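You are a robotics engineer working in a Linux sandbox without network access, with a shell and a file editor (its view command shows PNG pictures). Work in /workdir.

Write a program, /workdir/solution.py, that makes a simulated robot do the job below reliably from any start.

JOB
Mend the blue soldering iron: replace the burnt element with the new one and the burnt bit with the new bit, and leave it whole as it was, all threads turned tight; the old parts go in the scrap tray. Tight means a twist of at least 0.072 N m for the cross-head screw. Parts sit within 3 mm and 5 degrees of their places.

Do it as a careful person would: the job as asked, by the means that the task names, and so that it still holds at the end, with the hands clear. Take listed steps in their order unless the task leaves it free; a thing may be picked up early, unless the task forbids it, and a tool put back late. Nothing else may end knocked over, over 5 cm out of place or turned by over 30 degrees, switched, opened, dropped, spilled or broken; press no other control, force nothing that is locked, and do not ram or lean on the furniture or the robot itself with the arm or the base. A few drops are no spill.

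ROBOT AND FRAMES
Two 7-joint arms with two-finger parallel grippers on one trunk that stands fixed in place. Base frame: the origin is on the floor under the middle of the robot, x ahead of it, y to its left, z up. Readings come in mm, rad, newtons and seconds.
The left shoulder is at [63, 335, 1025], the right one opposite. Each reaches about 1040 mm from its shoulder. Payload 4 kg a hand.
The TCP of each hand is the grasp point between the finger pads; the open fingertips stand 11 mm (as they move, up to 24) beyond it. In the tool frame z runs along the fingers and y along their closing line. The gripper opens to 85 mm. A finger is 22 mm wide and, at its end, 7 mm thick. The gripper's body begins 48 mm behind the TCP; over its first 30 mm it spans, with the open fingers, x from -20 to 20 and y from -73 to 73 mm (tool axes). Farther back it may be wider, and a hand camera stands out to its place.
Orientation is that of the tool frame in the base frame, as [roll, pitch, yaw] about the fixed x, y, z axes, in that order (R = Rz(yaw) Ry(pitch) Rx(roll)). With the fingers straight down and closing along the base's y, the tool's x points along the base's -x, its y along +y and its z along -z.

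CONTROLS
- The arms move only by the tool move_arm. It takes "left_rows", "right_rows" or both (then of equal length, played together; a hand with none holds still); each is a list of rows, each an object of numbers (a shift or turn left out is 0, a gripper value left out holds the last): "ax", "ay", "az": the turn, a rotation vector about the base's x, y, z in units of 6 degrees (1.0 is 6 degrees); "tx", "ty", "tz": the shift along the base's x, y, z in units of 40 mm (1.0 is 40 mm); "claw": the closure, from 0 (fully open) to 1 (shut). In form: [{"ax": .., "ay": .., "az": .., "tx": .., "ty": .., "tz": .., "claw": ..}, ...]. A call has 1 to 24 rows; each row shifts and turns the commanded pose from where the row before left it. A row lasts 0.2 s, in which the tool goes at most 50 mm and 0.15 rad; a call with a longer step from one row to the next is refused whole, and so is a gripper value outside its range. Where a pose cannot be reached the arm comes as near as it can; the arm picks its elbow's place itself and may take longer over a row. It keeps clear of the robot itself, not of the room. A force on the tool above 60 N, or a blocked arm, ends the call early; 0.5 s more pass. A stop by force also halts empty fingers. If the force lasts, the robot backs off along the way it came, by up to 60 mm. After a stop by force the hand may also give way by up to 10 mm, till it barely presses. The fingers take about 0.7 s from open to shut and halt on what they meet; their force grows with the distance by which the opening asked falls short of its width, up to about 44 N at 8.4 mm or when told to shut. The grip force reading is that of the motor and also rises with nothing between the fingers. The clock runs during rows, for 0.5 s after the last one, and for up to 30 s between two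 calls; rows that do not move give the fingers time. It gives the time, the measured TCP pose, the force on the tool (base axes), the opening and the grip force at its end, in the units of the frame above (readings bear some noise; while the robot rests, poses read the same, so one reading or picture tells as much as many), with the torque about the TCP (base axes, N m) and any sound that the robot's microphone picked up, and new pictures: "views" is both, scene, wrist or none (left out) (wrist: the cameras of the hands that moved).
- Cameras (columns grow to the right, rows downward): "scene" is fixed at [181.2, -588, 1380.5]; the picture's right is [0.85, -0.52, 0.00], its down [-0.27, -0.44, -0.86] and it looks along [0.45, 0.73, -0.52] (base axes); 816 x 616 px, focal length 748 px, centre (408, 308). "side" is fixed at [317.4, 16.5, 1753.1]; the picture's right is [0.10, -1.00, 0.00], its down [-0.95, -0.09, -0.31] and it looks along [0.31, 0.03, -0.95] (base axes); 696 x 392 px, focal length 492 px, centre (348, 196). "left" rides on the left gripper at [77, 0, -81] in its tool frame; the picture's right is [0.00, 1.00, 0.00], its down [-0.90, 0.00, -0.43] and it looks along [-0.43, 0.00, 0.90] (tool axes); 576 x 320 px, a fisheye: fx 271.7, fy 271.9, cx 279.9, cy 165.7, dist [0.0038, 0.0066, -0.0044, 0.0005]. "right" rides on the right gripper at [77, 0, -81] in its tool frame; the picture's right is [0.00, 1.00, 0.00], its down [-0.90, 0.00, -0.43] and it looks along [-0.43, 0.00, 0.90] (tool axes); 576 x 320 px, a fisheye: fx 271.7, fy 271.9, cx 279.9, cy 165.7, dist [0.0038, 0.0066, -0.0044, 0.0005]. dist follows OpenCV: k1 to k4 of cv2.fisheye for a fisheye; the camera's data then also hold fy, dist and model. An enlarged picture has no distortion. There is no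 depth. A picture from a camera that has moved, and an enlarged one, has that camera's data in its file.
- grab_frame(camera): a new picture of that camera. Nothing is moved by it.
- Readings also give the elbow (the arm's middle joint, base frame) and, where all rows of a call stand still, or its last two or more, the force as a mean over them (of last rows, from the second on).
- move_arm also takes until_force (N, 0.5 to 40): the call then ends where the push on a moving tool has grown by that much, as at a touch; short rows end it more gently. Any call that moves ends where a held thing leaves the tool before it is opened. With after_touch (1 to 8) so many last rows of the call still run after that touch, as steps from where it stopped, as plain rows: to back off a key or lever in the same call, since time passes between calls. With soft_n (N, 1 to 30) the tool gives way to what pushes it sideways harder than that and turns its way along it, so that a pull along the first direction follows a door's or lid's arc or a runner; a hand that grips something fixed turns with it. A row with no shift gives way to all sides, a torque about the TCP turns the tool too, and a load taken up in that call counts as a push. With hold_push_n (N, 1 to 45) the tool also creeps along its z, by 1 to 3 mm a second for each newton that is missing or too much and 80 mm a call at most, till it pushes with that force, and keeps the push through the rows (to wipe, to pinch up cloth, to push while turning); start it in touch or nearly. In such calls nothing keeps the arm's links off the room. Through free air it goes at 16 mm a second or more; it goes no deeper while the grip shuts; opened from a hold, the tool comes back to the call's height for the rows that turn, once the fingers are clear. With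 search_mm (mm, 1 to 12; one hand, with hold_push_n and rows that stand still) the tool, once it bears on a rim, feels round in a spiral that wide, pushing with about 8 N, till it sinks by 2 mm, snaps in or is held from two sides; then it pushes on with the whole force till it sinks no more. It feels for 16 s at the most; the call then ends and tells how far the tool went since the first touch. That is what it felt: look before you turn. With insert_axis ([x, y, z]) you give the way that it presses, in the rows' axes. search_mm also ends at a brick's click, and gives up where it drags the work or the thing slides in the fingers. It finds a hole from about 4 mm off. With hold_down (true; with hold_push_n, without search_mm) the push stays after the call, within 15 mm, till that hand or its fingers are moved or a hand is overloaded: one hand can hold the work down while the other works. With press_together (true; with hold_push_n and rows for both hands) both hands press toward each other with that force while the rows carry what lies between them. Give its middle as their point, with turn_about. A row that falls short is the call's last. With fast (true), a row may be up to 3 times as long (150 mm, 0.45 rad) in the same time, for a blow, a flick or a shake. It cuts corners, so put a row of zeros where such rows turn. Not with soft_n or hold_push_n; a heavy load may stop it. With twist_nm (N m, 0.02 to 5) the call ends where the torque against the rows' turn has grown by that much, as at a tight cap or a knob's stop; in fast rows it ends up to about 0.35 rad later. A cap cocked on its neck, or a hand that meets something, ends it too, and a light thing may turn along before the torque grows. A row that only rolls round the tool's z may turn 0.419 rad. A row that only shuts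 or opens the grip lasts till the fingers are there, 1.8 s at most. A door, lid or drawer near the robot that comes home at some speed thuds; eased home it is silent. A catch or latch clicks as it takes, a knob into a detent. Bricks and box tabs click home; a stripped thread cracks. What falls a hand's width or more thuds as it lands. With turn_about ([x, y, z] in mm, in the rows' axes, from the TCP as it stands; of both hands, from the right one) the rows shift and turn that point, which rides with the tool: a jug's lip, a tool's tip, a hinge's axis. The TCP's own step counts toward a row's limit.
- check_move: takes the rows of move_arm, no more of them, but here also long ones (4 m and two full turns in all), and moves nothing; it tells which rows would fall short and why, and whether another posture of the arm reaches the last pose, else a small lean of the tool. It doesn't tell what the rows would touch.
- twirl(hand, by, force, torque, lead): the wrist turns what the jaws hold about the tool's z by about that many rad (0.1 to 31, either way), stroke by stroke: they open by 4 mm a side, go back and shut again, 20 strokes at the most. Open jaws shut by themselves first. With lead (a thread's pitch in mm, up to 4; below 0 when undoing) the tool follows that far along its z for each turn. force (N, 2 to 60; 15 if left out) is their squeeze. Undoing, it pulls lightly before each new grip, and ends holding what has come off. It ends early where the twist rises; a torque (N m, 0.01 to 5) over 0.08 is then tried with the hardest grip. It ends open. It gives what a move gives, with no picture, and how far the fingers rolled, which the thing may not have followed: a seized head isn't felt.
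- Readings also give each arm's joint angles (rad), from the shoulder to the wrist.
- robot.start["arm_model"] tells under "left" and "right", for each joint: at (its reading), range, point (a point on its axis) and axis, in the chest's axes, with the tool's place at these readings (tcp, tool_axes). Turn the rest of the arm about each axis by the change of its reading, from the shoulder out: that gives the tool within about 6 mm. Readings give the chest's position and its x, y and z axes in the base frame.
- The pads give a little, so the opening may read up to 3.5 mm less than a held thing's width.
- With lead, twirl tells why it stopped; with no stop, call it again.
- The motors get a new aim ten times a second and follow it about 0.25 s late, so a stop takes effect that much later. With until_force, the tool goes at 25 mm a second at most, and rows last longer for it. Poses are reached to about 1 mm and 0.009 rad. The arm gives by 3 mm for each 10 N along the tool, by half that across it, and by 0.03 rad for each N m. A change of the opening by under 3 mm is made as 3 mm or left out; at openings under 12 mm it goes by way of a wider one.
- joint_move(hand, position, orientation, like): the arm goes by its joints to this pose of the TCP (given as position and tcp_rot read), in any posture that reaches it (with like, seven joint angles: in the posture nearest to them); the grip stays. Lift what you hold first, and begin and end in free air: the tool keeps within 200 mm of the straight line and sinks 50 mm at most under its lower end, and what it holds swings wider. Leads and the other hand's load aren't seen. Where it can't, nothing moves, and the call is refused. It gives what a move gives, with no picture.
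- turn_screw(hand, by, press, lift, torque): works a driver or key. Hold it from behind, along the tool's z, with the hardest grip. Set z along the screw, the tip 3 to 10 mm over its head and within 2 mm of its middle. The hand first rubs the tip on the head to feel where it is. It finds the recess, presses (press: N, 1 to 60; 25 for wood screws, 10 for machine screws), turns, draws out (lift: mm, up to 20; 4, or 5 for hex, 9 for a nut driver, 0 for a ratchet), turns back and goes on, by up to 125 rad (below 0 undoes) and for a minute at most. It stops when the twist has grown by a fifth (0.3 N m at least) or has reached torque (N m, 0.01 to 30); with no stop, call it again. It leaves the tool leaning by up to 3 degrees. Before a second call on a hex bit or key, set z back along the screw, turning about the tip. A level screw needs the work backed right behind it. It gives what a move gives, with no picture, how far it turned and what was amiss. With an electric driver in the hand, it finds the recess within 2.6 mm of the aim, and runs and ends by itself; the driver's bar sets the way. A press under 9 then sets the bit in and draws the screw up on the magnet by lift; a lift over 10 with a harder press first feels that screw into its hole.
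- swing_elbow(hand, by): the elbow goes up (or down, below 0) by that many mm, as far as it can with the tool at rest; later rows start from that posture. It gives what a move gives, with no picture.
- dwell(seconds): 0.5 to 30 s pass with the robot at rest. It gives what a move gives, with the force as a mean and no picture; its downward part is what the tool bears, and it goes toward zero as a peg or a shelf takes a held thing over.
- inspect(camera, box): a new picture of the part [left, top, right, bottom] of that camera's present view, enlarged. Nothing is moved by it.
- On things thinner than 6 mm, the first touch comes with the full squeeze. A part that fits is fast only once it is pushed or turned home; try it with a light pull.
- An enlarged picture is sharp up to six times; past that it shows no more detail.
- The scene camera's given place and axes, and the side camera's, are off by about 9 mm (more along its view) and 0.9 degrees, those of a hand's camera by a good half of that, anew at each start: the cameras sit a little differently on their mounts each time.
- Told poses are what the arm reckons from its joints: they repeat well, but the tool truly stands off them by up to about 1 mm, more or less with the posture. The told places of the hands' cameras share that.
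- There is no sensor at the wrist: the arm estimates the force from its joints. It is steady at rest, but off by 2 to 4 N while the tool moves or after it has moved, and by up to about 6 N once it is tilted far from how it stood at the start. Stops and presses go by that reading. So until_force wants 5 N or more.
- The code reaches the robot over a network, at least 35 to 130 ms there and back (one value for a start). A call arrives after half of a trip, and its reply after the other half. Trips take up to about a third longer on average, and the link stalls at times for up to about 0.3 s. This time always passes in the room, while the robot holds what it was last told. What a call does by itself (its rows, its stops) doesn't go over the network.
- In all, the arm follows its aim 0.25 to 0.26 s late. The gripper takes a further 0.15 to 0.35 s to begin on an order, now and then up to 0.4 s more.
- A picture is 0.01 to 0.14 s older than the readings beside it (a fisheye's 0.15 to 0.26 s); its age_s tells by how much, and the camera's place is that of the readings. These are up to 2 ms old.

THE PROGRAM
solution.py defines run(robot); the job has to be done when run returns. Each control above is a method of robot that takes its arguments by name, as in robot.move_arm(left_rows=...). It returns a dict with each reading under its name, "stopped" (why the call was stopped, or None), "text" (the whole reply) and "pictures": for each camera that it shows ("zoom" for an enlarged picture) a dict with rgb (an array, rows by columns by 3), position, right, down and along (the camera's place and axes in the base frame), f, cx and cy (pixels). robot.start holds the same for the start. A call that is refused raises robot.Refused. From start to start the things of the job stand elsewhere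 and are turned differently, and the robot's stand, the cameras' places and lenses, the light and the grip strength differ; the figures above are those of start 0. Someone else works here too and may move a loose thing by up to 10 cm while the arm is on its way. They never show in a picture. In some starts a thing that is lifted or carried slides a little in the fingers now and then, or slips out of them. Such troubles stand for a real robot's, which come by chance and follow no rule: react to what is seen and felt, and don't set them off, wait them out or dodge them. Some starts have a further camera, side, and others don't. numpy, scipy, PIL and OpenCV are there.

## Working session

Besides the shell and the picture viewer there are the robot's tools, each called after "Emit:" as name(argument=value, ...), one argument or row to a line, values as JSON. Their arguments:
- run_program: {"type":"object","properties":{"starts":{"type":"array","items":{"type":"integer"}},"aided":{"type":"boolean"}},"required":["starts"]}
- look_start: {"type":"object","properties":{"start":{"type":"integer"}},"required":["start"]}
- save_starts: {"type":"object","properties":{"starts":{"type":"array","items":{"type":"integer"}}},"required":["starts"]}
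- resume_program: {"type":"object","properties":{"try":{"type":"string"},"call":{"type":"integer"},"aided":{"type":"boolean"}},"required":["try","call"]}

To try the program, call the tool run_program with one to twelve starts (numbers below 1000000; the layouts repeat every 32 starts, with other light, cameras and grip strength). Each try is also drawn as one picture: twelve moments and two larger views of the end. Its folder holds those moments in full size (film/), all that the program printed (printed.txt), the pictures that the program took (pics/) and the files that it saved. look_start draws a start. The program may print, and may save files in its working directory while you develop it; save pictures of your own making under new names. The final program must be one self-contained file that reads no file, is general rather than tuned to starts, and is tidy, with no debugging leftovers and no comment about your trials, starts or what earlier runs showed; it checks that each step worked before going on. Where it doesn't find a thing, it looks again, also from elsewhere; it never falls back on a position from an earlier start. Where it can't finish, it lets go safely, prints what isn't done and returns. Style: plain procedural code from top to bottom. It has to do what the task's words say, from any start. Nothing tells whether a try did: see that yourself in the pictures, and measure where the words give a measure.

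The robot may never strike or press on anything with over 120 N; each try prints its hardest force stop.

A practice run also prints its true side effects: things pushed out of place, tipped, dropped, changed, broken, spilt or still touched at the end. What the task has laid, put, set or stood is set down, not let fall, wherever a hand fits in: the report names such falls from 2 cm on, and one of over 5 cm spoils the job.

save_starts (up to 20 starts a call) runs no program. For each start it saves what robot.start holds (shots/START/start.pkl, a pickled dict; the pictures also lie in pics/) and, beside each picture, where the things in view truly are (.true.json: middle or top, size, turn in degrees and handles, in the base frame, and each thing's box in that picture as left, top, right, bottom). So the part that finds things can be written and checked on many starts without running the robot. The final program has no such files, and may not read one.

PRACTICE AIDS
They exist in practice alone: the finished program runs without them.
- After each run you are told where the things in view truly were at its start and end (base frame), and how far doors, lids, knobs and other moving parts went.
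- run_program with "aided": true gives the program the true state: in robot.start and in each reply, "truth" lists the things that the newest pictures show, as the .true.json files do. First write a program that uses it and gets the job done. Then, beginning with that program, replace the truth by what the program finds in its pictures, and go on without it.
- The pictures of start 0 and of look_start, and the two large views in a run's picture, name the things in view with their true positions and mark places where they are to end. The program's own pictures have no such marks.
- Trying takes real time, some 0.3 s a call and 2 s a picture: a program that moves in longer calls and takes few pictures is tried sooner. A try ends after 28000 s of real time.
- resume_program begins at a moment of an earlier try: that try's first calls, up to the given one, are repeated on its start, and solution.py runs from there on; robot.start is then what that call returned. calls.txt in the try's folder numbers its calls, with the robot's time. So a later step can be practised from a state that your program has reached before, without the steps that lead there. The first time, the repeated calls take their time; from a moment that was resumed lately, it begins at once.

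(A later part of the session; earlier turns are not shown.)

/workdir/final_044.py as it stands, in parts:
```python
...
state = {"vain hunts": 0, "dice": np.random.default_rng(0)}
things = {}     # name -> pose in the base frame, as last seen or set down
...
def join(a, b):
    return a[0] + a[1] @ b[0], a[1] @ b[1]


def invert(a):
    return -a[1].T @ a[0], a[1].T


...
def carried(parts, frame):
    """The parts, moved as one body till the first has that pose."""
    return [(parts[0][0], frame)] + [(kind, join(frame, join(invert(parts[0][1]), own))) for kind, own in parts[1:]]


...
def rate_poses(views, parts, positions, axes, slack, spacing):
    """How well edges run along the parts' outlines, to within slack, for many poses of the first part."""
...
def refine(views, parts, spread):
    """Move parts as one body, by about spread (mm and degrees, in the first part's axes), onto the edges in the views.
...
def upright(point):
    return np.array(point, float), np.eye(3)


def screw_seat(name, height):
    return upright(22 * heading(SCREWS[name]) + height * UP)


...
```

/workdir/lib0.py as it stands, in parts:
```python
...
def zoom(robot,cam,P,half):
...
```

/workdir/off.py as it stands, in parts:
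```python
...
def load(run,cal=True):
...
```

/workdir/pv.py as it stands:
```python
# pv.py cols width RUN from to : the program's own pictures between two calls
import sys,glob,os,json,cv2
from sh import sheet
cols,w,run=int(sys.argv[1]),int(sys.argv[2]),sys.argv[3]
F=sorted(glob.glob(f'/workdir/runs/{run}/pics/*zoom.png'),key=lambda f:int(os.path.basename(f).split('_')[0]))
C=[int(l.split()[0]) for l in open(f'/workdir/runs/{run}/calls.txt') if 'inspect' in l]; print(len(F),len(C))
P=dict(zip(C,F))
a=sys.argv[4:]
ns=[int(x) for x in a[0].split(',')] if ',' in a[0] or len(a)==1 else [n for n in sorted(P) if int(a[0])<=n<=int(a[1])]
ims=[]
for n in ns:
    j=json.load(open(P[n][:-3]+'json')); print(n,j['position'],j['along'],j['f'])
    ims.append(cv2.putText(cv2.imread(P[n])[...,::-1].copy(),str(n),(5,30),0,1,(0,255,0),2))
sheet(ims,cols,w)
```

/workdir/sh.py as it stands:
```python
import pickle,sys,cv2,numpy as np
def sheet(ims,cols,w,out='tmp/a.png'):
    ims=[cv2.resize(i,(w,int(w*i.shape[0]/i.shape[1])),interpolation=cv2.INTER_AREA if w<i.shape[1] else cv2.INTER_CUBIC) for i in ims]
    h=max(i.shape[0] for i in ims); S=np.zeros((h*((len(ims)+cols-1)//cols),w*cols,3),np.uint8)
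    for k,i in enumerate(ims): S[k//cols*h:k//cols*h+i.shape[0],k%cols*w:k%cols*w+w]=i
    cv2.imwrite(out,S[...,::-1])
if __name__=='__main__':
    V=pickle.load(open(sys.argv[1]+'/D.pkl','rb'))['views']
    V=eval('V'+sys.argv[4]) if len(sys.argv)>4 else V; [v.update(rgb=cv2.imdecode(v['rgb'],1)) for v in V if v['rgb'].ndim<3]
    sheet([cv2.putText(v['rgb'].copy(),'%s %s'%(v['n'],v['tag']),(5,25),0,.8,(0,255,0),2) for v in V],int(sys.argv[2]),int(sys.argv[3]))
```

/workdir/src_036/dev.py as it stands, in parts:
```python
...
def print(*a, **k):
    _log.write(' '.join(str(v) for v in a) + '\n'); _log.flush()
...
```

```bash
cd /workdir && head -c 1800 runs/045_start1008/printed.txt; echo; sed -n 220,232p runs/045_start1008/calls.txt; cat > probe_look.py <<'EOF'
import numpy as np, time
def run(robot):
    s = robot.start
    print({k: s[k] for k in s if k.startswith('left_') or k in ('time_s', 'stopped')})
    print([l[:300] for l in s['text'].split('\n') if not l.startswith(('left_', 'right_', 'chest', 'truth'))])
    r = robot.inspect(camera='right', box=[215, 75, 345, 205])
    for t in r.get('truth') or []:
        if 'cross' in t['name']: print(t)
EOF
cp probe_look.py solution.py
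```

```text
{'stopped': None, 'time_s': 462.8, 'left_position': [556.3, 115.9, 1057.2], 'left_tcp_rot': [-3.142, 0.0, 2.18], 'left_wrist_force': [0.3, 1.1, 5.8], 'left_mean force': [0.05, 0.83, 5.49], 'left_moment': [0.0, -0.02, -0.07], 'left_gripper_width': 32.3, 'left_gripper_force': 38.7, 'left_joint angles': [0.733, 0.613, 0.675, 1.063, -0.368, 1.576, -2.335], 'left_elbow': [246.9, 171.2, 1367.0]}
_mean force: [0.39, 0.03, -1.57]
right_moment: [0.41, 0.17, -0.12]
right_gripper_width: 60.1
right_gripper_force: 0.1
right_joint angles: [-0.047, 1.117, -0.286, 1.386, 1.941, -1.264, -0.717]
right_elbow: [437.0, -353.0, 1211.0]
left joints allow a turn about the tool's z of: [5.934, -0.873]
chest position: [-0.2, -0.0, 1024.7]
chest axes: [[1.0, 0.0, 0.0001], [0.0, 1.0, 0.0], [-0.0001, 0.0, 1.0]]
{'name': 'cross-head screw', 'centre': [586.0, 101.0, 882.0], 'size': [9.0, 9.0, 19.0], 'yaw': -90.0, 'tilt': 0, 'foot_top_z': [872.0, 891.0]}
{'name': 'cross-head screw', 'centre': [586.0, 139.0, 882.0], 'size': [9.0, 9.0, 19.0], 'yaw': -90.0, 'tilt': 0, 'foot_top_z': [872.0, 891.0]}
{'name': 'cross-head screw', 'centre': [553.0, 120.0, 887.0], 'size': [9.0, 9.0, 19.0], 'yaw': 129.0, 'tilt': 0, 'foot_top_z': [877.0, 896.0]}
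{'name': 'cross screwdriver', 'centre': [553.0, 121.0, 996.0], 'size': [204.0, 34.0, 31.0], 'yaw': 126.0, 'tilt': 85, 'foot_top_z': [893.0, 1099.0], 'handles': [[556.0, 116.0, 1052.0]]}
{'name': 'screw block', 'centre': [536.0, -80.0, 751.0], 'size': [160.0, 50.0, 22.0], 'yaw': -95.0, 'tilt': 0, 'foot_top_z': [740.0, 762.0]}
{'left_position': [556.3, 115.8, 1057.2], 'left_tcp_rot': [-3.142, 0.0, 2.18], 'left_wrist_force': [0.3, 1.1, 5.8], 'left_mean force': [0.31, 1.04, 5.81], 'left_moment': [0.01, -0.01, -0.08], 'left_gripper_width': 32.3, 'left_gripper_force': 38.2, 'l
220 447.9 s move_arm
221 453.2 s move_arm
222 453.6 s inspect
223 454.7 s move_arm
224 455.5 s move_arm
225 456.6 s move_arm
226 462.8 s move_arm
227 462.8 s inspect
228 463.9 s dwell
229 464.6 s move_arm
230 465.0 s inspect
231 465.7 s move_arm
232 466.1 s inspect
```

Emit:
resume_program(
  try="044_start1008",
  call=228,
  aided=true,
)

```text
start 1008: the program ran to its end; ended at 465 s after 1 calls; force stops 1, the hardest at 60 N; side effects: bay screwdriver is still touched; picture: runs/046_start1008/film.png
truly, at the start (base frame, mm): new element middle [433.0, 223.0, 760.0], turned 81.0 degrees; new bit middle [522.0, 296.0, 777.0], turned -74.0 degrees; cross-head screw middle [586.0, 101.0, 882.0], turned -90.0 degrees; cross-head screw middle [586.0, 139.0, 882.0], turned -90.0 degrees; cross-head screw middle [553.0, 120.0, 882.0], turned -90.0 degrees; burnt element middle [575.0, 120.0, 918.0], turned -90.0 degrees; burnt bit middle [575.0, 120.0, 977.0], turned -90.0 degrees; iron scrap top [641.0, -285.0, 744.0], turned -107.0 degrees; cross screwdriver middle [461.0, -32.0, 755.0], turned 94.0 degrees; screw block middle [536.0, -80.0, 751.0], turned -95.0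 degrees; scrap tray middle [641.0, -285.0, 752.0], turned -107.0 degrees
truly, at the end (base frame, mm): new element middle [433.0, 223.0, 760.0], turned 81.0 degrees; new bit middle [522.0, 296.0, 777.0], turned -74.0 degrees; cross-head screw middle [586.0, 101.0, 882.0], turned -90.0 degrees; cross-head screw middle [586.0, 139.0, 882.0], turned -90.0 degrees; cross-head screw middle [729.0, 10.0, 745.0], turned -3.0 degrees; burnt element middle [575.0, 120.0, 918.0], turned -90.0 degrees; burnt bit middle [633.0, -309.0, 748.0], turned -107.0 degrees; cross screwdriver middle [554.0, 119.0, 1002.0], turned -148.0 degrees; screw block middle [536.0, -80.0, 751.0], turned -95.0 degrees; leaflet middle [888.0, 41.0, 873.0], turned -91.0 degrees; spares block middle [510.0, 339.0, 751.0], turned -74.0 degrees; white mains cord middle [742.0, 292.0, 745.0]; scrap tray middle [642.0, -285.0, 752.0], turned -106.0 degrees
{'stopped': 'stopped in row 1 (left hand): the force on the tool passed its limit at 60 N (the readings are from after the stop); the commanded pose is now the measured one', 'time_s': 464.5, 'left_position': [555.1, 119.1, 1063.7], 'left_tcp_rot': [3.138, 0.012, 2.18], 'left_wrist_force': [0.8, 0.3, -0.1], 'left_moment': [-0.07, 0.0, 0.0], 'left_gripper_width': 32.3, 'left_gripper_force': 38.5, 'left_joint angles': [0.735, 0.593, 0.677, 1.073, -0.365, 1.573, -2.33], 'left_elbow': [242.1, 175.1, 1371.0]}
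['time_s: 464.5', "left joints allow a turn about the tool's z of: [5.934, -0.873]", 'heard: thud', 'stops so far: 1, the hardest at 60 N', 'stopped in row 1 (left hand): the force on the tool passed its limit at 60 N (the readings are from after the stop); the commanded pose is now the measured one']
{'name': 'cross-head screw', 'centre': [586.0, 101.0, 882.0], 'size': [9.0, 9.0, 19.0], 'yaw': -90.0, 'tilt': 0, 'foot_top_z': [872.0, 891.0]}
{'name': 'cross-head screw', 'centre': [586.0, 139.0, 882.0], 'size': [9.0, 9.0, 19.0], 'yaw': -90.0, 'tilt': 0, 'foot_top_z': [872.0, 891.0]}
{'name': 'cross-head screw', 'centre': [724.0, 16.0, 752.0], 'size': [9.0, 9.0, 19.0], 'yaw': 111.0, 'tilt': 66, 'foot_top_z': [743.0, 760.0]}
{'name': 'cross screwdriver', 'centre': [554.0, 119.0, 1003.0], 'size': [204.0, 34.0, 31.0], 'yaw': -147.0, 'tilt': 90, 'foot_top_z': [900.0, 1105.0], 'handles': [[555.0, 119.0, 1059.0]]}
```

```bash
cd /workdir && cat > probe_look.py <<'EOF'
import numpy as np, time
def show(robot):
    time.sleep(0.3)
    r = robot.inspect(camera='right', box=[235, 115, 325, 205])
    for t in r.get('truth') or []:
        if 'cross' in t['name'] and t['centre'][0] < 570: print('   ', t['name'], t['centre'], t.get('tilt'), t.get('yaw'), t['foot_top_z'])
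def say(k, r): print(k, r['stopped'], r['left_position'], r['left_wrist_force'], r['left_moment'], [l for l in r['text'].split('\n') if 'heard' in l])
def run(robot):
    say('start', robot.start); show(robot)
    for k in range(9):
        say(k, robot.move_arm(left_rows=[{'tz': 2.2 / 40}])); show(robot)
EOF
cp probe_look.py solution.py
```

```text
(no output)
```

Emit:
resume_program(
  try="044_start1008",
  call=227,
  aided=true,
)

```text
start 1008: the program ran to its end; ended at 474 s after 19 calls; force stops 0; side effects: bay screwdriver is still touched; picture: runs/047_start1008/film.png
truly, at the start (base frame, mm): new element middle [433.0, 223.0, 760.0], turned 81.0 degrees; new bit middle [522.0, 296.0, 777.0], turned -74.0 degrees; cross-head screw middle [586.0, 101.0, 882.0], turned -90.0 degrees; cross-head screw middle [586.0, 139.0, 882.0], turned -90.0 degrees; cross-head screw middle [553.0, 120.0, 882.0], turned -90.0 degrees; burnt element middle [575.0, 120.0, 918.0], turned -90.0 degrees; burnt bit middle [575.0, 120.0, 977.0], turned -90.0 degrees; iron scrap top [641.0, -285.0, 744.0], turned -107.0 degrees; cross screwdriver middle [461.0, -32.0, 755.0], turned 94.0 degrees; screw block middle [536.0, -80.0, 751.0], turned -95.0 degrees; scrap tray middle [641.0, -285.0, 752.0], turned -107.0 degrees
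truly, at the end (base frame, mm): new element middle [433.0, 223.0, 760.0], turned 81.0 degrees; new bit middle [522.0, 296.0, 777.0], turned -74.0 degrees; cross-head screw middle [586.0, 101.0, 882.0], turned -90.0 degrees; cross-head screw middle [586.0, 139.0, 882.0], turned -90.0 degrees; cross-head screw middle [553.0, 120.0, 887.0], turned 164.0 degrees; burnt element middle [575.0, 120.0, 918.0], turned -90.0 degrees; burnt bit middle [633.0, -309.0, 748.0], turned -107.0 degrees; cross screwdriver middle [551.0, 123.0, 1012.0], turned 128.0 degrees; screw block middle [536.0, -80.0, 751.0], turned -95.0 degrees; leaflet middle [888.0, 41.0, 873.0], turned -91.0 degrees; spares block middle [510.0, 339.0, 751.0], turned -74.0 degrees; white mains cord middle [742.0, 292.0, 745.0]; scrap tray middle [642.0, -285.0, 752.0], turned -106.0 degrees
start None [555.7, 117.4, 1057.3] [1.3, -0.9, 5.5] [-0.19, -0.11, -0.1] []
    cross-head screw [553.0, 120.0, 887.0] 0 129.0 [877.0, 896.0]
    cross screwdriver [553.0, 121.0, 996.0] 85 128.0 [893.0, 1099.0]
0 None [555.2, 117.8, 1057.3] [1.6, -0.9, 1.8] [-0.41, -0.31, -0.06] []
    cross-head screw [553.0, 120.0, 887.0] 0 129.0 [877.0, 896.0]
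    cross screwdriver [552.0, 122.0, 996.0] 86 127.0 [893.0, 1099.0]
1 None [554.7, 118.3, 1057.6] [1.7, -1.2, -1.0] [-0.4, -0.34, -0.05] []
    cross-head screw [553.0, 120.0, 887.0] 0 131.0 [878.0, 897.0]
    cross screwdriver [552.0, 122.0, 996.0] 86 129.0 [893.0, 1100.0]
2 None [555.2, 118.4, 1059.3] [0.9, -0.5, -1.5] [-0.43, -0.69, -0.04] []
    cross-head screw [553.0, 120.0, 889.0] 0 131.0 [879.0, 898.0]
    cross screwdriver [552.0, 122.0, 998.0] 86 128.0 [895.0, 1101.0]
3 None [554.6, 119.7, 1061.8] [-0.3, 0.4, -0.5] [0.06, -0.32, -0.04] []
    cross-head screw [553.0, 120.0, 887.0] 0 164.0 [877.0, 896.0]
    cross screwdriver [551.0, 123.0, 1001.0] 85 128.0 [897.0, 1104.0]
4 None [554.9, 119.0, 1064.3] [-0.2, 0.8, -0.9] [-0.01, -0.24, -0.06] []
    cross-head screw [553.0, 120.0, 887.0] 0 164.0 [877.0, 896.0]
    cross screwdriver [552.0, 123.0, 1003.0] 85 128.0 [900.0, 1106.0]
5 None [555.0, 119.1, 1066.2] [0.1, 1.2, -0.8] [-0.11, -0.16, -0.01] []
    cross-head screw [553.0, 120.0, 887.0] 0 164.0 [877.0, 896.0]
    cross screwdriver [552.0, 123.0, 1005.0] 85 128.0 [902.0, 1108.0]
6 None [554.6, 119.0, 1068.8] [0.2, 1.6, -1.3] [-0.13, -0.21, -0.04] []
    cross-head screw [553.0, 120.0, 887.0] 0 164.0 [877.0, 896.0]
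    cross screwdriver [551.0, 123.0, 1007.0] 85 128.0 [904.0, 1111.0]
7 None [554.7, 119.0, 1070.8] [0.4, 1.6, -1.2] [-0.15, -0.17, -0.16] []
    cross-head screw [553.0, 120.0, 887.0] 0 164.0 [877.0, 896.0]
    cross screwdriver [551.0, 123.0, 1010.0] 85 128.0 [906.0, 1113.0]
8 None [554.5, 118.9, 1073.1] [0.4, 1.0, -1.4] [-0.07, -0.19, -0.13] []
    cross-head screw [553.0, 120.0, 887.0] 0 164.0 [877.0, 896.0]
    cross screwdriver [551.0, 123.0, 1012.0] 85 128.0 [909.0, 1115.0]
```

```bash
cd /workdir && awk '{d=$2-p; p=$2; if (($1>=600 && $1<=630) || ($1>=690 && $1<=704) || ($1>=746 && $1<=760)|| ($1>=788 && $1<=802)) printf "%s:%s:%.1f ", $1, substr($4,1,4), d}' runs/044_start1008/calls.txt; echo;  python3 pv.py 5 310 044_start1008 610,618,628,693,748,757,$(awk '$4=="inspect" && $1>757 && $1<1000 {printf "%s,", $1}' runs/044_start1008/calls.txt | sed 's/,$//') | cut -c1-40 | tr '\n' ';'
```

```text
600:move:0.8 601:move:5.3 602:insp:0.4 603:move:1.2 604:move:0.7 605:move:1.1 606:move:5.4 607:move:0.7 608:move:0.8 609:move:5.3 610:insp:0.3 611:move:1.2 612:move:0.8 613:move:1.1 614:move:5.3 615:move:0.8 616:move:0.7 617:move:5.4 618:insp:0.3 619:move:1.2 620:move:0.7 621:move:0.8 622:move:0.7 623:move:1.2 624:move:5.4 625:move:0.7 626:move:0.8 627:move:5.3 628:insp:0.3 629:move:3.1 630:join:2.6 690:move:3.9 691:join:2.4 692:join:2.3 693:insp:0.4 694:move:1.0 695:move:1.8 696:move:0.7 697:move:1.6 698:move:1.3 699:move:1.3 700:move:1.5 701:join:2.3 702:join:2.2 703:move:1.4 704:join:3.4 746:insp:0.3 747:move:2.8 748:insp:0.4 749:move:1.1 750:move:0.7 751:move:0.8 752:move:0.7 753:move:1.2 754:move:5.8 755:move:0.7 756:move:5.3 757:insp:0.4 758:move:2.7 759:join:3.2 760:join:2.5 788:insp:0.4 789:move:4.5 790:move:2.5 791:move:1.1 792:move:1.9 793:insp:0.4 794:join:3.8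 795:move:3.5 796:join:2.4 797:join:2.2 798:insp:0.4 799:move:1.0 800:move:1.8 801:move:0.7 802:move:0.8 
278 278;610 [430.7, 138.1, 997.2] [0.7943, 0.003;618 [430.8, 138.0, 997.3] [0.7944, 0.003;628 [430.8, 138.0, 997.2] [0.7943, 0.003;693 [631.8, 240.3, 1034.0] [-0.2622, -0.;748 [452.0, 215.7, 998.7] [0.6878, -0.39;757 [452.0, 215.6, 998.7] [0.6878, -0.39;773 [450.6, 66.2, 1037.1] [-0.0027, -0.8;776 [449.4, -137.4, 1124.7] [0.004, 0.45;788 [456.6, 34.9, 946.5] [0.0322, -0.498;793 [456.6, 42.8, 931.3] [0.0353, -0.504;798 [631.1, 239.3, 1032.1] [-0.2639, -0.;811 [456.3, 35.3, 899.6] [0.026, -0.478,;823 [450.3, -136.7, 1049.5] [-0.0039, 0.;826 [450.2, 141.5, 1041.2] [0.0, -0.8875;841 [492.2, 115.3, 1223.8] [0.4825, 0.19;842 [492.1, 115.4, 1223.9] [0.4824, 0.19;844 [452.4, 216.6, 998.7] [0.6848, -0.40;845 [524.9, 100.5, 1154.2] [0.3551, 0.24;846 [452.4, 216.7, 998.7] [0.6848, -0.40;849 [652.3, 185.4, 1149.7] [-0.3561, -0.;850 [452.3, 216.7, 998.7] [0.6848, -0.40;852 [452.3, 216.7, 998.6] [0.6848, -0.40;854 [452.4, 216.7, 998.6] [0.6848, -0.40;863 [452.4, 216.7, 998.6] [0.6848, -0.40;879 [449.7, 66.0, 1038.4] [0.0032, -0.88;882 [449.7, -140.1, 1120.0] [-0.0044, 0.;895 [457.4, 34.9, 946.3] [0.0315, -0.503;900 [456.7, 44.5, 930.0] [0.0341, -0.511;905 [631.4, 240.5, 1032.5] [-0.2642, -0.;917 [455.8, 27.7, 899.5] [0.0244, -0.479;928 [450.5, -136.5, 1050.1] [0.0, 0.4605;931 [451.6, 141.7, 1038.7] [-0.0025, -0.;947 [491.9, 116.7, 1223.9] [0.4811, 0.19;948 [491.9, 116.9, 1224.2] [0.4813, 0.19;950 [452.3, 217.6, 998.6] [0.6834, -0.40;951 [524.3, 102.9, 1154.7] [0.3595, 0.24;952 [452.3, 217.6, 998.6] [0.6834, -0.40;955 [653.7, 185.1, 1150.6] [-0.3586, -0.;956 [452.4, 217.6, 998.7] [0.6834, -0.40;958 [452.3, 217.6, 998.6] [0.6835, -0.40;960 [452.4, 217.6, 998.6] [0.6834, -0.40;969 [452.3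, 217.5, 998.6] [0.6835, -0.40;985 [449.3, 66.5, 1037.8] [0.0026, -0.88;988 [450.0, -140.9, 1123.0] [-0.0018, 0.;999 [457.2, 35.5, 946.9] [0.0325, -0.500;
```

View /workdir/tmp/a.png

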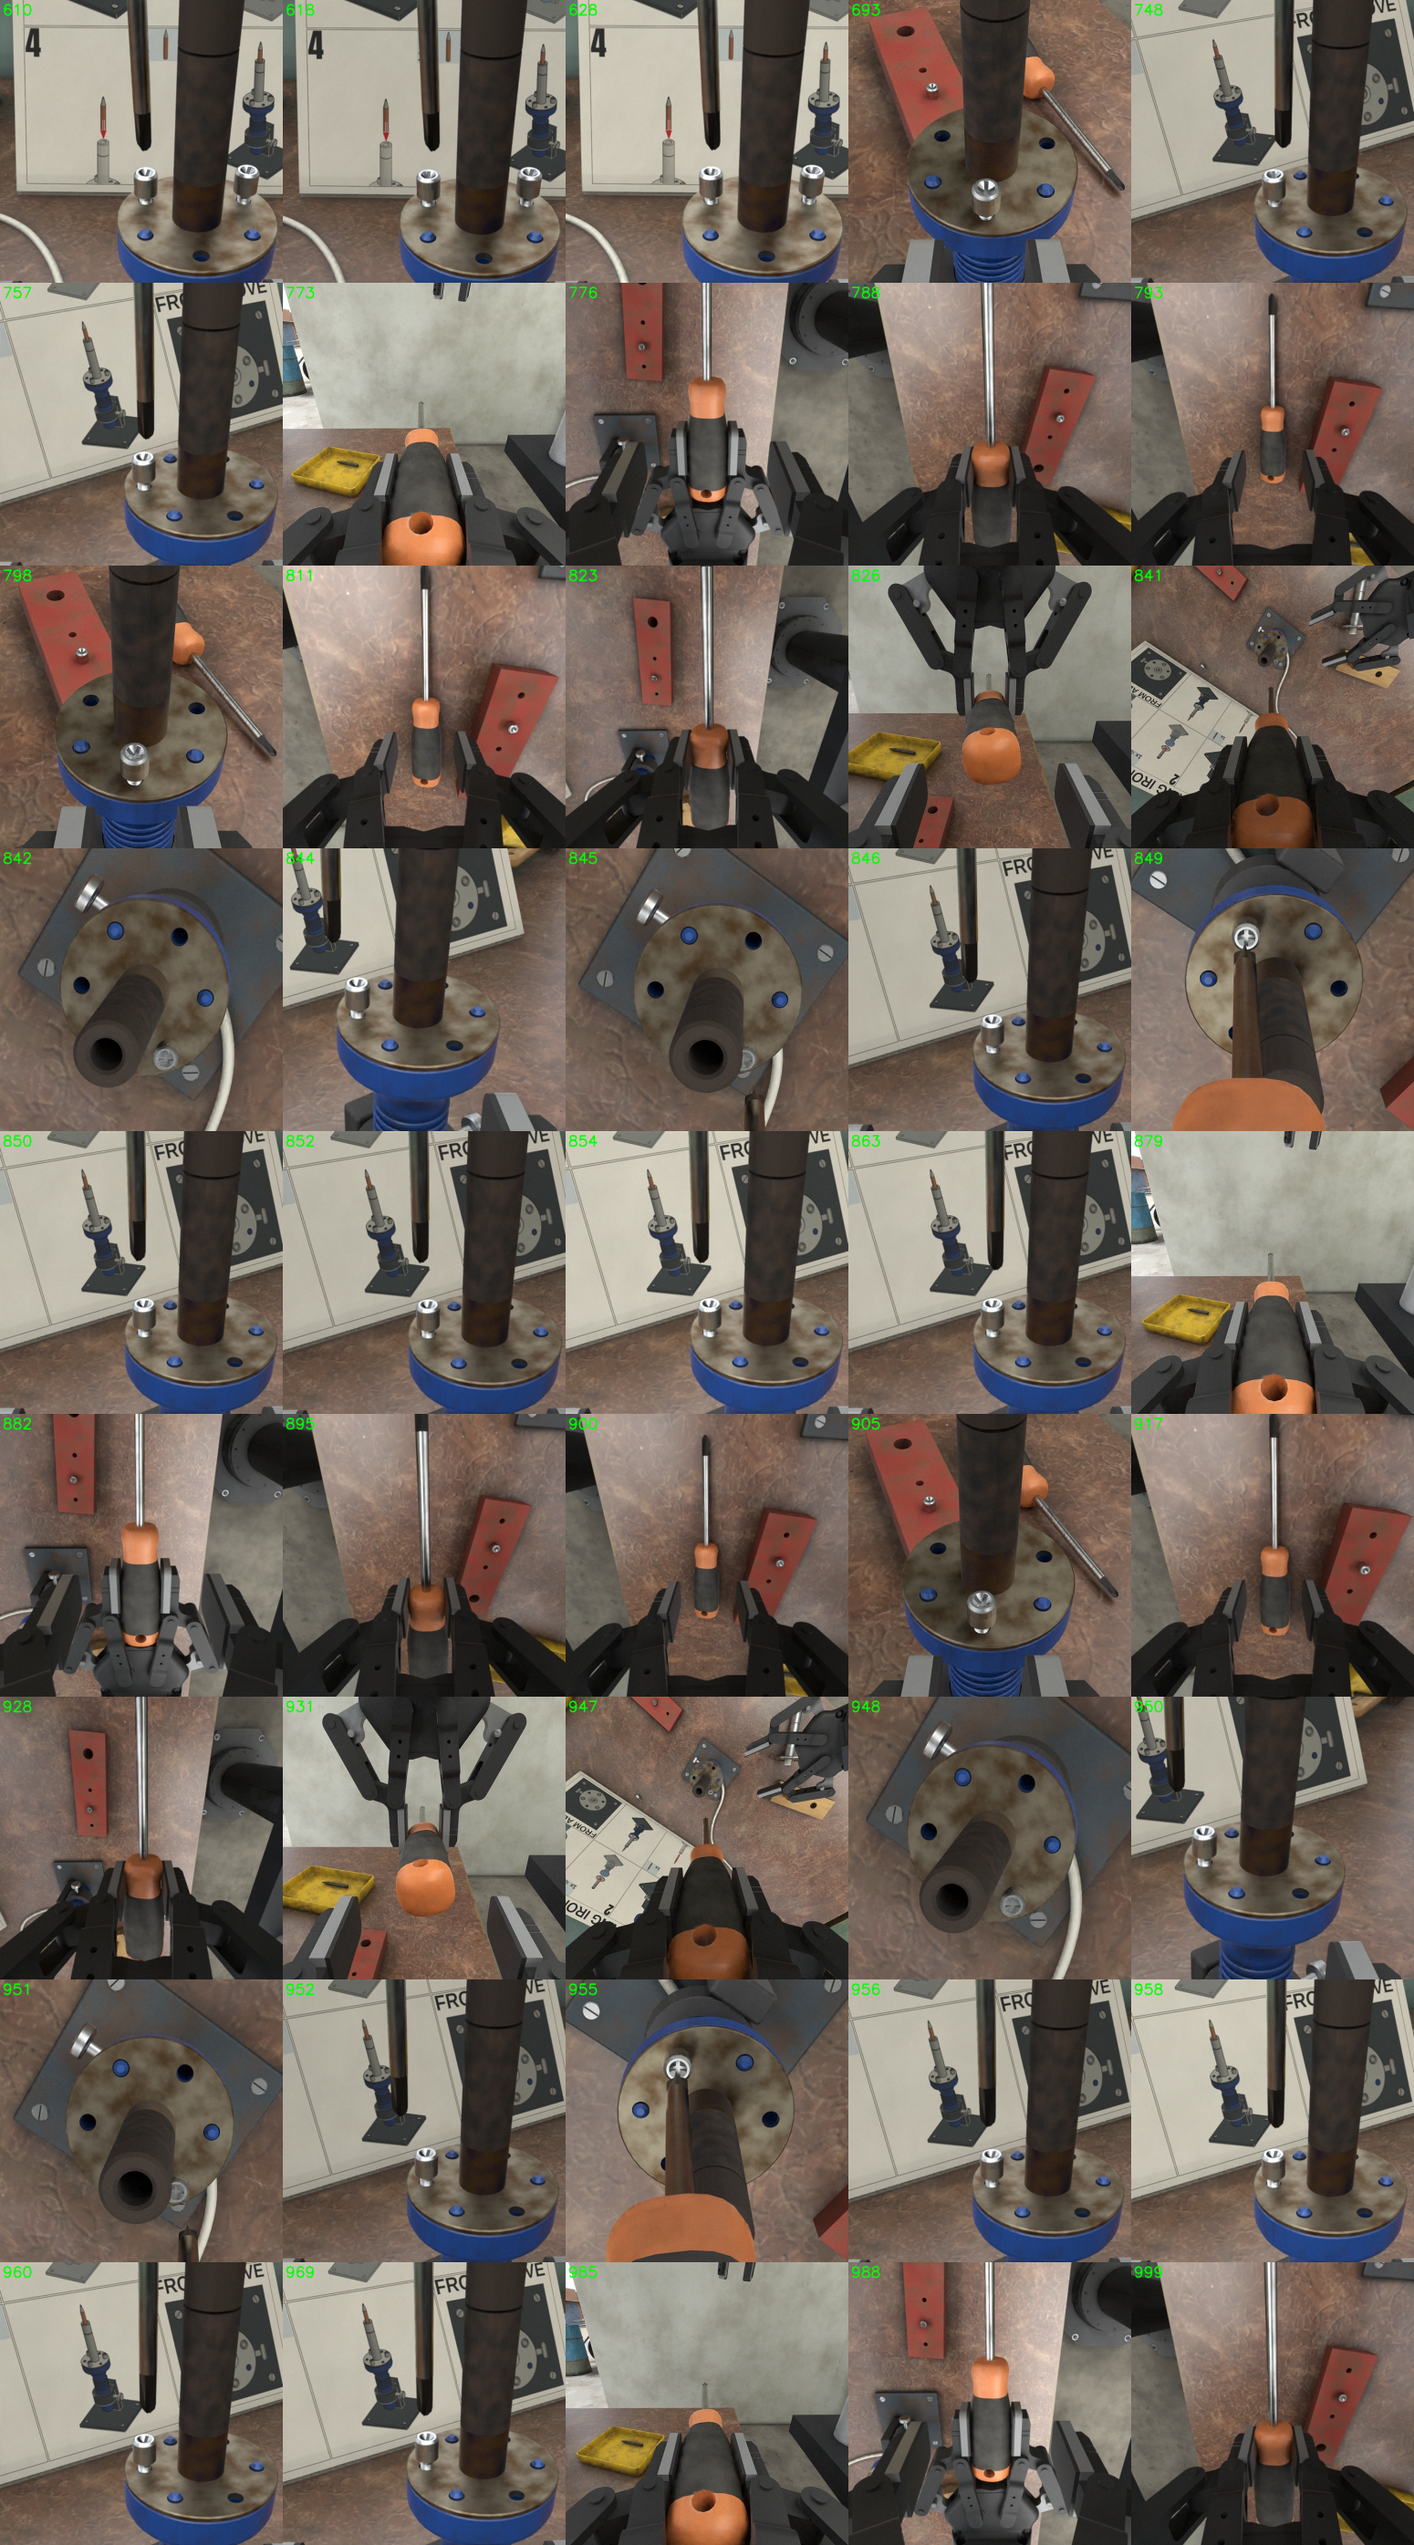

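```bash
cd /workdir && cat > probe_look.py <<'EOF'
import numpy as np, time
def run(robot):
    h = 'left' if robot.start['left_gripper_width'] < 14 else 'right'
    def show():
        time.sleep(0.3)
        r = robot.inspect(camera=h, box=[230, 130, 330, 230])
        for t in r.get('truth') or []:
            if 'cross-head' in t['name'] and t['centre'][2] > 870: print('   ', t['name'], t['centre'], t.get('tilt'), t.get('yaw'), t['foot_top_z'])
    def say(k, r): print(k, r['stopped'], r[h + '_position'], r[h + '_tcp_rot'], r[h + '_wrist_force'], r[h + '_moment'], r[h + '_gripper_width'], [l for l in r['text'].split('\n') if 'heard' in l])
    print(h); say('start', robot.start); show()
    for k in range(9):
        r = robot.move_arm(**{h + '_rows': [{'tz': 1.5 / 40}]}); say(k, r); show()
        if abs(r[h + '_wrist_force'][2]) > 35: break
EOF
cp probe_look.py solution.py
```

```text
(no output)
```

Emit:
resume_program(
  try="044_start1008",
  call=697,
  aided=true,
)

```text
start 1008: the program ran to its end; ended at 1369 s after 19 calls; force stops 1, the hardest at 60 N; side effects: none; picture: runs/048_start1008/film.png
truly, at the start (base frame, mm): new element middle [433.0, 223.0, 760.0], turned 81.0 degrees; new bit middle [522.0, 296.0, 777.0], turned -74.0 degrees; cross-head screw middle [586.0, 101.0, 882.0], turned -90.0 degrees; cross-head screw middle [586.0, 139.0, 882.0], turned -90.0 degrees; cross-head screw middle [553.0, 120.0, 882.0], turned -90.0 degrees; burnt element middle [575.0, 120.0, 918.0], turned -90.0 degrees; burnt bit middle [575.0, 120.0, 977.0], turned -90.0 degrees; iron scrap top [641.0, -285.0, 744.0], turned -107.0 degrees; cross screwdriver middle [461.0, -32.0, 755.0], turned 94.0 degrees; screw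 block middle [536.0, -80.0, 751.0], turned -95.0 degrees; scrap tray middle [641.0, -285.0, 752.0], turned -107.0 degrees
truly, at the end (base frame, mm): new element middle [433.0, 223.0, 760.0], turned 81.0 degrees; new bit middle [522.0, 296.0, 777.0], turned -74.0 degrees; cross-head screw middle [540.0, -50.0, 761.0], turned 63.0 degrees; cross-head screw middle [758.0, -3.0, 744.0], turned -21.0 degrees; burnt element middle [575.0, 120.0, 918.0], turned -90.0 degrees; burnt bit middle [633.0, -309.0, 748.0], turned -107.0 degrees; iron scrap top [642.0, -285.0, 744.0], turned -106.0 degrees; spares block middle [510.0, 339.0, 751.0], turned -74.0 degrees; white mains cord middle [742.0, 292.0, 745.0]; cross screwdriver middle [458.0, -33.0, 755.0], turned 93.0 degrees; screw block middle [537.0, -80.0, 751.0], turned -95.0 degrees; leaflet middle [888.0, 41.0, 873.0], turned -91.0 degrees
left
start None [593.0, 154.7, 908.7] [-3.131, -1.152, -1.995] [0.6, 1.4, 3.3] [0.38, -0.2, 0.46] 8.4 []
    cross-head screw [586.0, 139.0, 883.0] 0 -27.0 [873.0, 892.0]
0 None [593.1, 154.7, 908.7] [-3.136, -1.152, -1.991] [-0.1, 1.8, 1.5] [0.38, -0.16, 0.45] 8.4 []
    cross-head screw [586.0, 139.0, 883.0] 0 -27.0 [873.0, 892.0]
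1 None [593.1, 154.7, 908.8] [-3.14, -1.148, -1.988] [0.0, 2.0, -5.1] [0.5, -0.2, 0.44] 8.4 []
    cross-head screw [586.0, 139.0, 883.0] 0 -27.0 [873.0, 892.0]
2 None [593.1, 154.7, 908.9] [-3.141, -1.145, -1.988] [-0.3, 2.7, -10.8] [0.6, -0.25, 0.44] 8.4 []
    cross-head screw [586.0, 139.0, 883.0] 0 -27.0 [873.0, 892.0]
3 None [593.1, 154.6, 909.0] [3.138, -1.141, -1.984] [0.3, 3.4, -15.8] [0.7, -0.29, 0.44] 8.4 []
    cross-head screw [586.0, 139.0, 883.0] 0 -27.0 [873.0, 892.0]
4 None [593.1, 154.6, 909.1] [3.136, -1.14, -1.983] [1.1, 3.2, -17.9] [0.75, -0.32, 0.45] 8.4 []
    cross-head screw [586.0, 139.0, 883.0] 0 -27.0 [873.0, 892.0]
5 None [593.5, 152.8, 924.5] [-3.101, -1.159, -2.023] [-0.8, 1.4, 4.6] [0.53, -0.2, 0.13] 0.0 []
    cross-head screw [586.0, 139.0, 883.0] 0 -29.0 [873.0, 892.0]
6 stopped in row 1 (left hand): the held thing left the tool; the commanded pose is now the measured one [592.5, 154.7, 918.2] [-3.135, -1.152, -1.993] [-1.4, 3.1, 3.1] [0.26, -0.16, 0.51] 0.0 []
    cross-head screw [586.0, 139.0, 883.0] 0 -29.0 [873.0, 892.0]
7 None [592.3, 154.5, 919.8] [-3.135, -1.152, -1.995] [-1.1, 3.0, 2.8] [0.26, -0.13, 0.44] 0.0 []
    cross-head screw [586.0, 139.0, 883.0] 0 -29.0 [873.0, 892.0]
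8 None [592.6, 154.5, 921.7] [-3.135, -1.152, -1.995] [-1.3, 3.0, 1.9] [0.18, -0.18, 0.42] 0.0 []
    cross-head screw [586.0, 139.0, 883.0] 0 -29.0 [873.0, 892.0]
```

```bash
cd /workdir && cp final_044.py solution.py && cat src/p6.py | sed -n 1,140p | grep -n "def \|screw_seat\|LOOSE\|TIGHT" ; grep -n "def screw_seat" -A6 src/*.py; grep -n "LOOSE, \|TIGHT, \|^TIGHT\|^LOOSE\|^SCREWS" src/p[1-9].py; sed -n 15,50p src/p2.py
```

```text
8:TIGHT, LOOSE = -9.5, -4.5
15:def upright(point):
19:def screw_seat(name, height):
23:def put_on(name, host, seat):
27:def group(name):
33:def parts_of(names):
37:def middle_of(name):
41:def move_group(names, frame):
45:def overviews(hand, askew=0):
56:def survey():
69:                       **{name: screw_seat(name, TIGHT) for name in SCREWS}},
87:def record_bench():
97:def iron_is_bare(view):
103:def sight(hand, name, rise=0):
128:def seen_at(view, name):
139:def confirm(hand, name, rise=0):
src/p6.py:19:def screw_seat(name, height):
src/p6.py-20-    return upright(22 * heading(SCREWS[name]) + height * UP)
src/p6.py-21-
src/p6.py-22-
src/p6.py-23-def put_on(name, host, seat):
src/p6.py-24-    things[name], hosts[name] = join(things[host], seat), host
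src/p6.py-25-
src/p6.py:5:SCREWS = {"first screw": 180, "second screw": 300, "third screw": 60}       # their bearings on the iron
src/p6.py:8:TIGHT, LOOSE = -9.5, -4.5
# Colours as log(red / green), log(green / blue) and how far they may be off.
COLOURS = {"yellow": (0.21, 1.04, 0.5), "red": (0.7, 0.24, 0.33), "wood": (0.25, 0.45, 0.2),
           "orange": (0.42, 0.35, 0.2), "blue": (-0.3, -0.55, 0.48)}
# profile: the round wall as (z, radius); rims: circles as (x, y, z, radius); details: rims for a close fit;
# edges: lines; spot: a point near its middle; size: how far it reaches from there; grain: the size of its telling
# features; rests: ways to rest on the bench as (tilt, height of the spot, colour of the spot).
SHAPES = {
    "screw": {"profile": [(0, 2.5), (9.5, 2.5), (9.5, 4.5), (19, 4.5)],
              "rims": [(0, 0, 19, 3.7), (0, 0, 9.5, 4.5), (0, 0, 0, 2.2)],
              "spot": (0, 0, 14), "size": 15, "grain": 1, "rests": [(90, 4.5, None)]},
    "head": {"rims": [(0, 0, 18.8, 2.8), (0, 0, 9.5, 4.5)]},
    "bit": {"profile": [(0, 4), (46.5, 4), (62, 0.8)], "rims": [(0, 0, 0, 4)],
            "spot": (0, 0, 50), "size": 45, "grain": 2.5,
            "rests": [(0, 50, None), (90, 4, None), (79, 8, None), (98, 3, None)]},
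    "element": {"profile": [(0, 6), (11, 6), (11, 30), (12.5, 30), (12.5, 9.15), (99, 9.15)],
                "rims": [(0, 0, 0, 5.7), (0, 0, 12.5, 30), (0, 0, 99, 9.15)],
                "details": [(0, 0, 11, 30), (0, 0, 12.5, 9.15), (0, 0, 99, 4.4)] + ring(12.5, 2.9, range(0, 360, 60)),
                "spot": (0, 0, 50), "size": 55, "grain": 4.5,
                "rests": [(0, 50, None), (103.5, 20, None), (24, 48, None), (85, 34, None)]},
    "driver": {"profile": [(1, 7), (4, 12.5), (7, 15.3), (11, 16.3), (50, 16.3), (62, 15.3), (79, 12.4), (85, 12),
                           (94.5, 13.1), (97.5, 12.7), (100.5, 11.5), (103.1, 8), (104, 3), (188.5, 3), (188.5, 2.55),
                           (200.5, 2.55), (204, 0.9)],
               "rims": [(0, 0, 16, 16.3), (0, 0, 79, 12.4), (0, 0, 101, 11), (0, 0, 188.5, 3), (0, 0, 204, 0.9)],
               "spot": (0, 0, 92), "size": 112, "grain": 5, "rests": [(91.8, 13, "orange")]},
    "iron": {"profile": [(-14, 30), (-2, 30)], "rims": [(0, 0, -2, 30), (0, 0, -14, 30)],
             "spot": (0, 0, 0), "size": 40, "grain": 5, "rests": [(0, 142, None)]},
    "tray": {"edges": rectangle(160, 120, 25, 10),
             "spot": (0, 0, 4), "size": 100, "grain": 6, "rests": [(0, 4, "yellow")]},
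    "rack": {"edges": rectangle(160, 50, 22), "rims": [(x, 0, 22, 2.7) for x in (-60, -30, 0)] + [(52, 0, 22, 7.1)],
             "spot": (15, 0, 22), "size": 90, "grain": 5, "rests": [(0, 22, "red")]},
    "spares": {"edges": rectangle(140, 50, 22), "rims": [(-30, 0, 22, 7.3), (45, 0, 22, 5)],
               "spot": (0, 0, 22), "size": 75, "grain": 5, "rests": [(0, 22, "wood")]},
    "leaflet": {},
    "pivot": {},
    "pad": {"edges": [((0, y, -15), (0, y, 15)) for y in (-2.5, 2.5)]
            + [((0, -2, z), (0, 2, z)) for z in (-17, 17)] * 2},
```

```bash
cd /workdir && cat > t_h.py <<'EOF'
# heights of the screws over the flange in a final-version run's own pictures
import sys,glob,os,json,cv2,numpy as np
import final_044 as S
run=sys.argv[1]; iron=np.array([float(v) for v in sys.argv[2].split(',')]+[882.]); names=sys.argv[3].split(',')
F=sorted(glob.glob(f'/workdir/runs/{run}/pics/*zoom.png'),key=lambda f:int(os.path.basename(f).split('_')[0]))
C=[int(l.split()[0]) for l in open(f'/workdir/runs/{run}/calls.txt') if 'inspect' in l]
P=dict(zip(C,F)); S.state['mounts']=dict.fromkeys(S.HANDS,S.MOUNT)
for n in map(int,sys.argv[4].split(',')):
    j=json.load(open(P[n][:-3]+'json'))
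    cam=np.array(j['position']),np.array([j['right'],j['down'],j['along']]).T
    v=dict(hand='right',tool=S.join(cam,S.invert(S.MOUNT)),opening=60,rgb=cv2.imread(P[n])[...,::-1].copy(),f=j['f'],centre=np.array([j['cx'],j['cy']])-0.5)
    fr=(iron,np.eye(3)); S.things.clear()
    parts=[('iron',fr),('element',S.join(fr,S.upright(S.ELEMENT_SEAT)))]
    fr,q=S.refine([v],parts,(4,4,4,0.5,0.5,2)); fr,q=S.refine([v],S.carried(parts,fr),(1,1,1,0.3,0.3,1))
    out=[]
    for name in names:
        seat=S.join(fr,S.screw_seat(name+' screw',S.TIGHT)); feet=seat[0]+np.outer(np.arange(-1.5,6.5,0.05),S.UP)
        sc=S.rate_poses([v],[('head',seat)],feet,np.tile(seat[1],(len(feet),1,1)),0.3,0.7)
        out.append('%s %.2f'%(name,(feet[sc.argmax()]-seat[0])[2]))
    print(n,'q %.2f'%q,np.round(fr[0],1),out)
EOF
python3 t_h.py 044_start1008 575,120 third,second 533,543,552,561,569,577,586,594,602,610,618,628,748,757,854,863,960,969; python3 t_h.py 044_start1008 575,120 first 162,170,178,187,195,204,213,222
```

```text
533 q 0.70 [586.4 120.8 879.9] ['third 0.30', 'second 5.05']
543 q 0.70 [586.5 120.7 880. ] ['third 0.70', 'second 5.10']
552 q 0.73 [586.5 120.8 880. ] ['third 1.05', 'second 5.00']
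561 q 0.72 [586.6 120.8 880. ] ['third 1.50', 'second 5.00']
569 q 0.79 [586.4 120.7 880. ] ['third 1.95', 'second 4.95']
577 q 0.76 [586.4 120.7 880.2] ['third 2.15', 'second 4.90']
586 q 0.70 [586.4 120.8 880.4] ['third 2.35', 'second 4.70']
594 q 0.69 [586.4 120.8 880.4] ['third 2.75', 'second 4.75']
602 q 0.71 [586.3 120.8 880.4] ['third 3.25', 'second 4.70']
610 q 0.69 [586.4 120.8 880.4] ['third 3.65', 'second 4.75']
618 q 0.70 [586.3 120.7 880.5] ['third 3.60', 'second 4.65']
628 q 0.69 [586.4 120.8 880.4] ['third 4.00', 'second 4.65']
748 q 0.71 [585.6 115.6 879.8] ['third 3.95', 'second 1.45']
757 q 0.75 [585.5 115.5 879.6] ['third 4.40', 'second 1.65']
854 q 0.71 [585.6 115.7 879.8] ['third 4.30', 'second 1.45']
863 q 0.71 [585.5 115.6 879.8] ['third 4.35', 'second 1.50']
960 q 0.74 [585.4 115.5 879.9] ['third 4.40', 'second 1.55']
969 q 0.70 [585.3 115.4 879.8] ['third 4.55', 'second 1.45']
162 q 0.66 [572.8 129.3 879.8] ['first 0.50']
170 q 0.68 [572.9 129.2 879.9] ['first 1.20']
178 q 0.69 [572.9 129.2 879.9] ['first 1.65']
187 q 0.69 [572.9 129.2 879.9] ['first 2.35']
195 q 0.70 [572.8 129.3 879.9] ['first 2.95']
204 q 0.70 [572.9 129.1 879.9] ['first 3.55']
213 q 0.70 [572.8 129.2 879.9] ['first 4.10']
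222 q 0.70 [572.8 129.2 879.8] ['first 4.65']
```

```bash
cd /workdir && grep -n -B6 "left the too" runs/027_start5/log.txt runs/033_start13/log.txt | grep -v "fit#" | sed 's/  */ /g' | cut -c1-200 | head -30; cat > probe_look.py <<'EOF'
import numpy as np, time
def show(robot):
    time.sleep(0.3)
    r = robot.inspect(camera='right', box=[235, 115, 325, 205])
    for t in r.get('truth') or []:
        if 'cross' in t['name'] and abs(t['centre'][0] - 586) > 2: print('   ', t['name'], t['centre'], t.get('tilt'), t.get('yaw'), t['foot_top_z'])
def say(k, r): print(k, r['stopped'], r['left_position'], r['left_wrist_force'], r['left_moment'], [l for l in r['text'].split('\n') if 'heard' in l])
def run(robot):
    say('start', robot.start)
    say('lift', robot.move_arm(left_rows=[{'tz': 16 / 9 / 40}] * 9)); show(robot)
EOF
cp probe_look.py solution.py
```

```text
runs/027_start5/log.txt-381- spun tip-head [-0.78 -1.09 -1.78] F [0.5 0.5 5.7] M [-0.15 0.37 0.18]
runs/027_start5/log.txt-382- stroke -> 0 t 1103.4 TRUE [636.0, -11.0, 887.0] [877.0, 896.0] tilt 0 yaw 145.0
runs/027_start5/log.txt-386- watch -> 4.60 tip [ -9.08 -0.75 163.22] grip [-1.55 -0.42 2.39]
runs/027_start5/log.txt:387: STOP 532 move_arm stopped in row 18 (left hand): the held thing left the tool
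--
runs/033_start13/log.txt-163- watch -> 5.00 tip [ -1.13 0.17 157.24] grip [ 2.46 0.17 -3.72]
runs/033_start13/log.txt:164: STOP 288 move_arm stopped in row 19 (left hand): the held thing left the tool
--
runs/033_start13/log.txt-391-take -> right 
runs/033_start13/log.txt-392->pass_driver (right) c 588 t 1296.5
runs/033_start13/log.txt-396->drive (second screw,1) c 598 t 1320.5
runs/033_start13/log.txt:397: STOP 599 joint_move stopped (left hand): the held thing left the tool
```

Emit:
resume_program(
  try="044_start1008",
  call=227,
  aided=true,
)

```text
start 1008: the program ran to its end; ended at 466 s after 2 calls; force stops 0; side effects: bay screwdriver is still touched; picture: runs/049_start1008/film.png
truly, at the start (base frame, mm): new element middle [433.0, 223.0, 760.0], turned 81.0 degrees; new bit middle [522.0, 296.0, 777.0], turned -74.0 degrees; cross-head screw middle [586.0, 101.0, 882.0], turned -90.0 degrees; cross-head screw middle [586.0, 139.0, 882.0], turned -90.0 degrees; cross-head screw middle [553.0, 120.0, 882.0], turned -90.0 degrees; burnt element middle [575.0, 120.0, 918.0], turned -90.0 degrees; burnt bit middle [575.0, 120.0, 977.0], turned -90.0 degrees; iron scrap top [641.0, -285.0, 744.0], turned -107.0 degrees; cross screwdriver middle [461.0, -32.0, 755.0], turned 94.0 degrees; screw block middle [536.0, -80.0, 751.0], turned -95.0 degrees; scrap tray middle [641.0, -285.0, 752.0], turned -107.0 degrees
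truly, at the end (base frame, mm): new element middle [433.0, 223.0, 760.0], turned 81.0 degrees; new bit middle [522.0, 296.0, 777.0], turned -74.0 degrees; cross-head screw middle [586.0, 101.0, 882.0], turned -90.0 degrees; cross-head screw middle [586.0, 139.0, 882.0], turned -90.0 degrees; cross-head screw middle [553.0, 120.0, 887.0], turned 140.0 degrees; burnt element middle [575.0, 120.0, 918.0], turned -90.0 degrees; burnt bit middle [633.0, -309.0, 748.0], turned -107.0 degrees; cross screwdriver middle [552.0, 123.0, 1008.0], turned 128.0 degrees; screw block middle [536.0, -80.0, 751.0], turned -95.0 degrees; leaflet middle [888.0, 41.0, 873.0], turned -91.0 degrees; spares block middle [510.0, 339.0, 751.0], turned -74.0 degrees; white mains cord middle [742.0, 292.0, 745.0]; scrap tray middle [642.0, -285.0, 752.0], turned -106.0 degrees
start None [555.7, 117.4, 1057.3] [1.3, -0.9, 5.5] [-0.19, -0.11, -0.1] []
lift None [554.7, 119.2, 1069.3] [-0.7, 0.9, -2.0] [-0.17, -0.14, -0.1] []
    cross-head screw [553.0, 120.0, 887.0] 0 140.0 [877.0, 896.0]
    cross screwdriver [552.0, 123.0, 1008.0] 85 128.0 [905.0, 1111.0]
```

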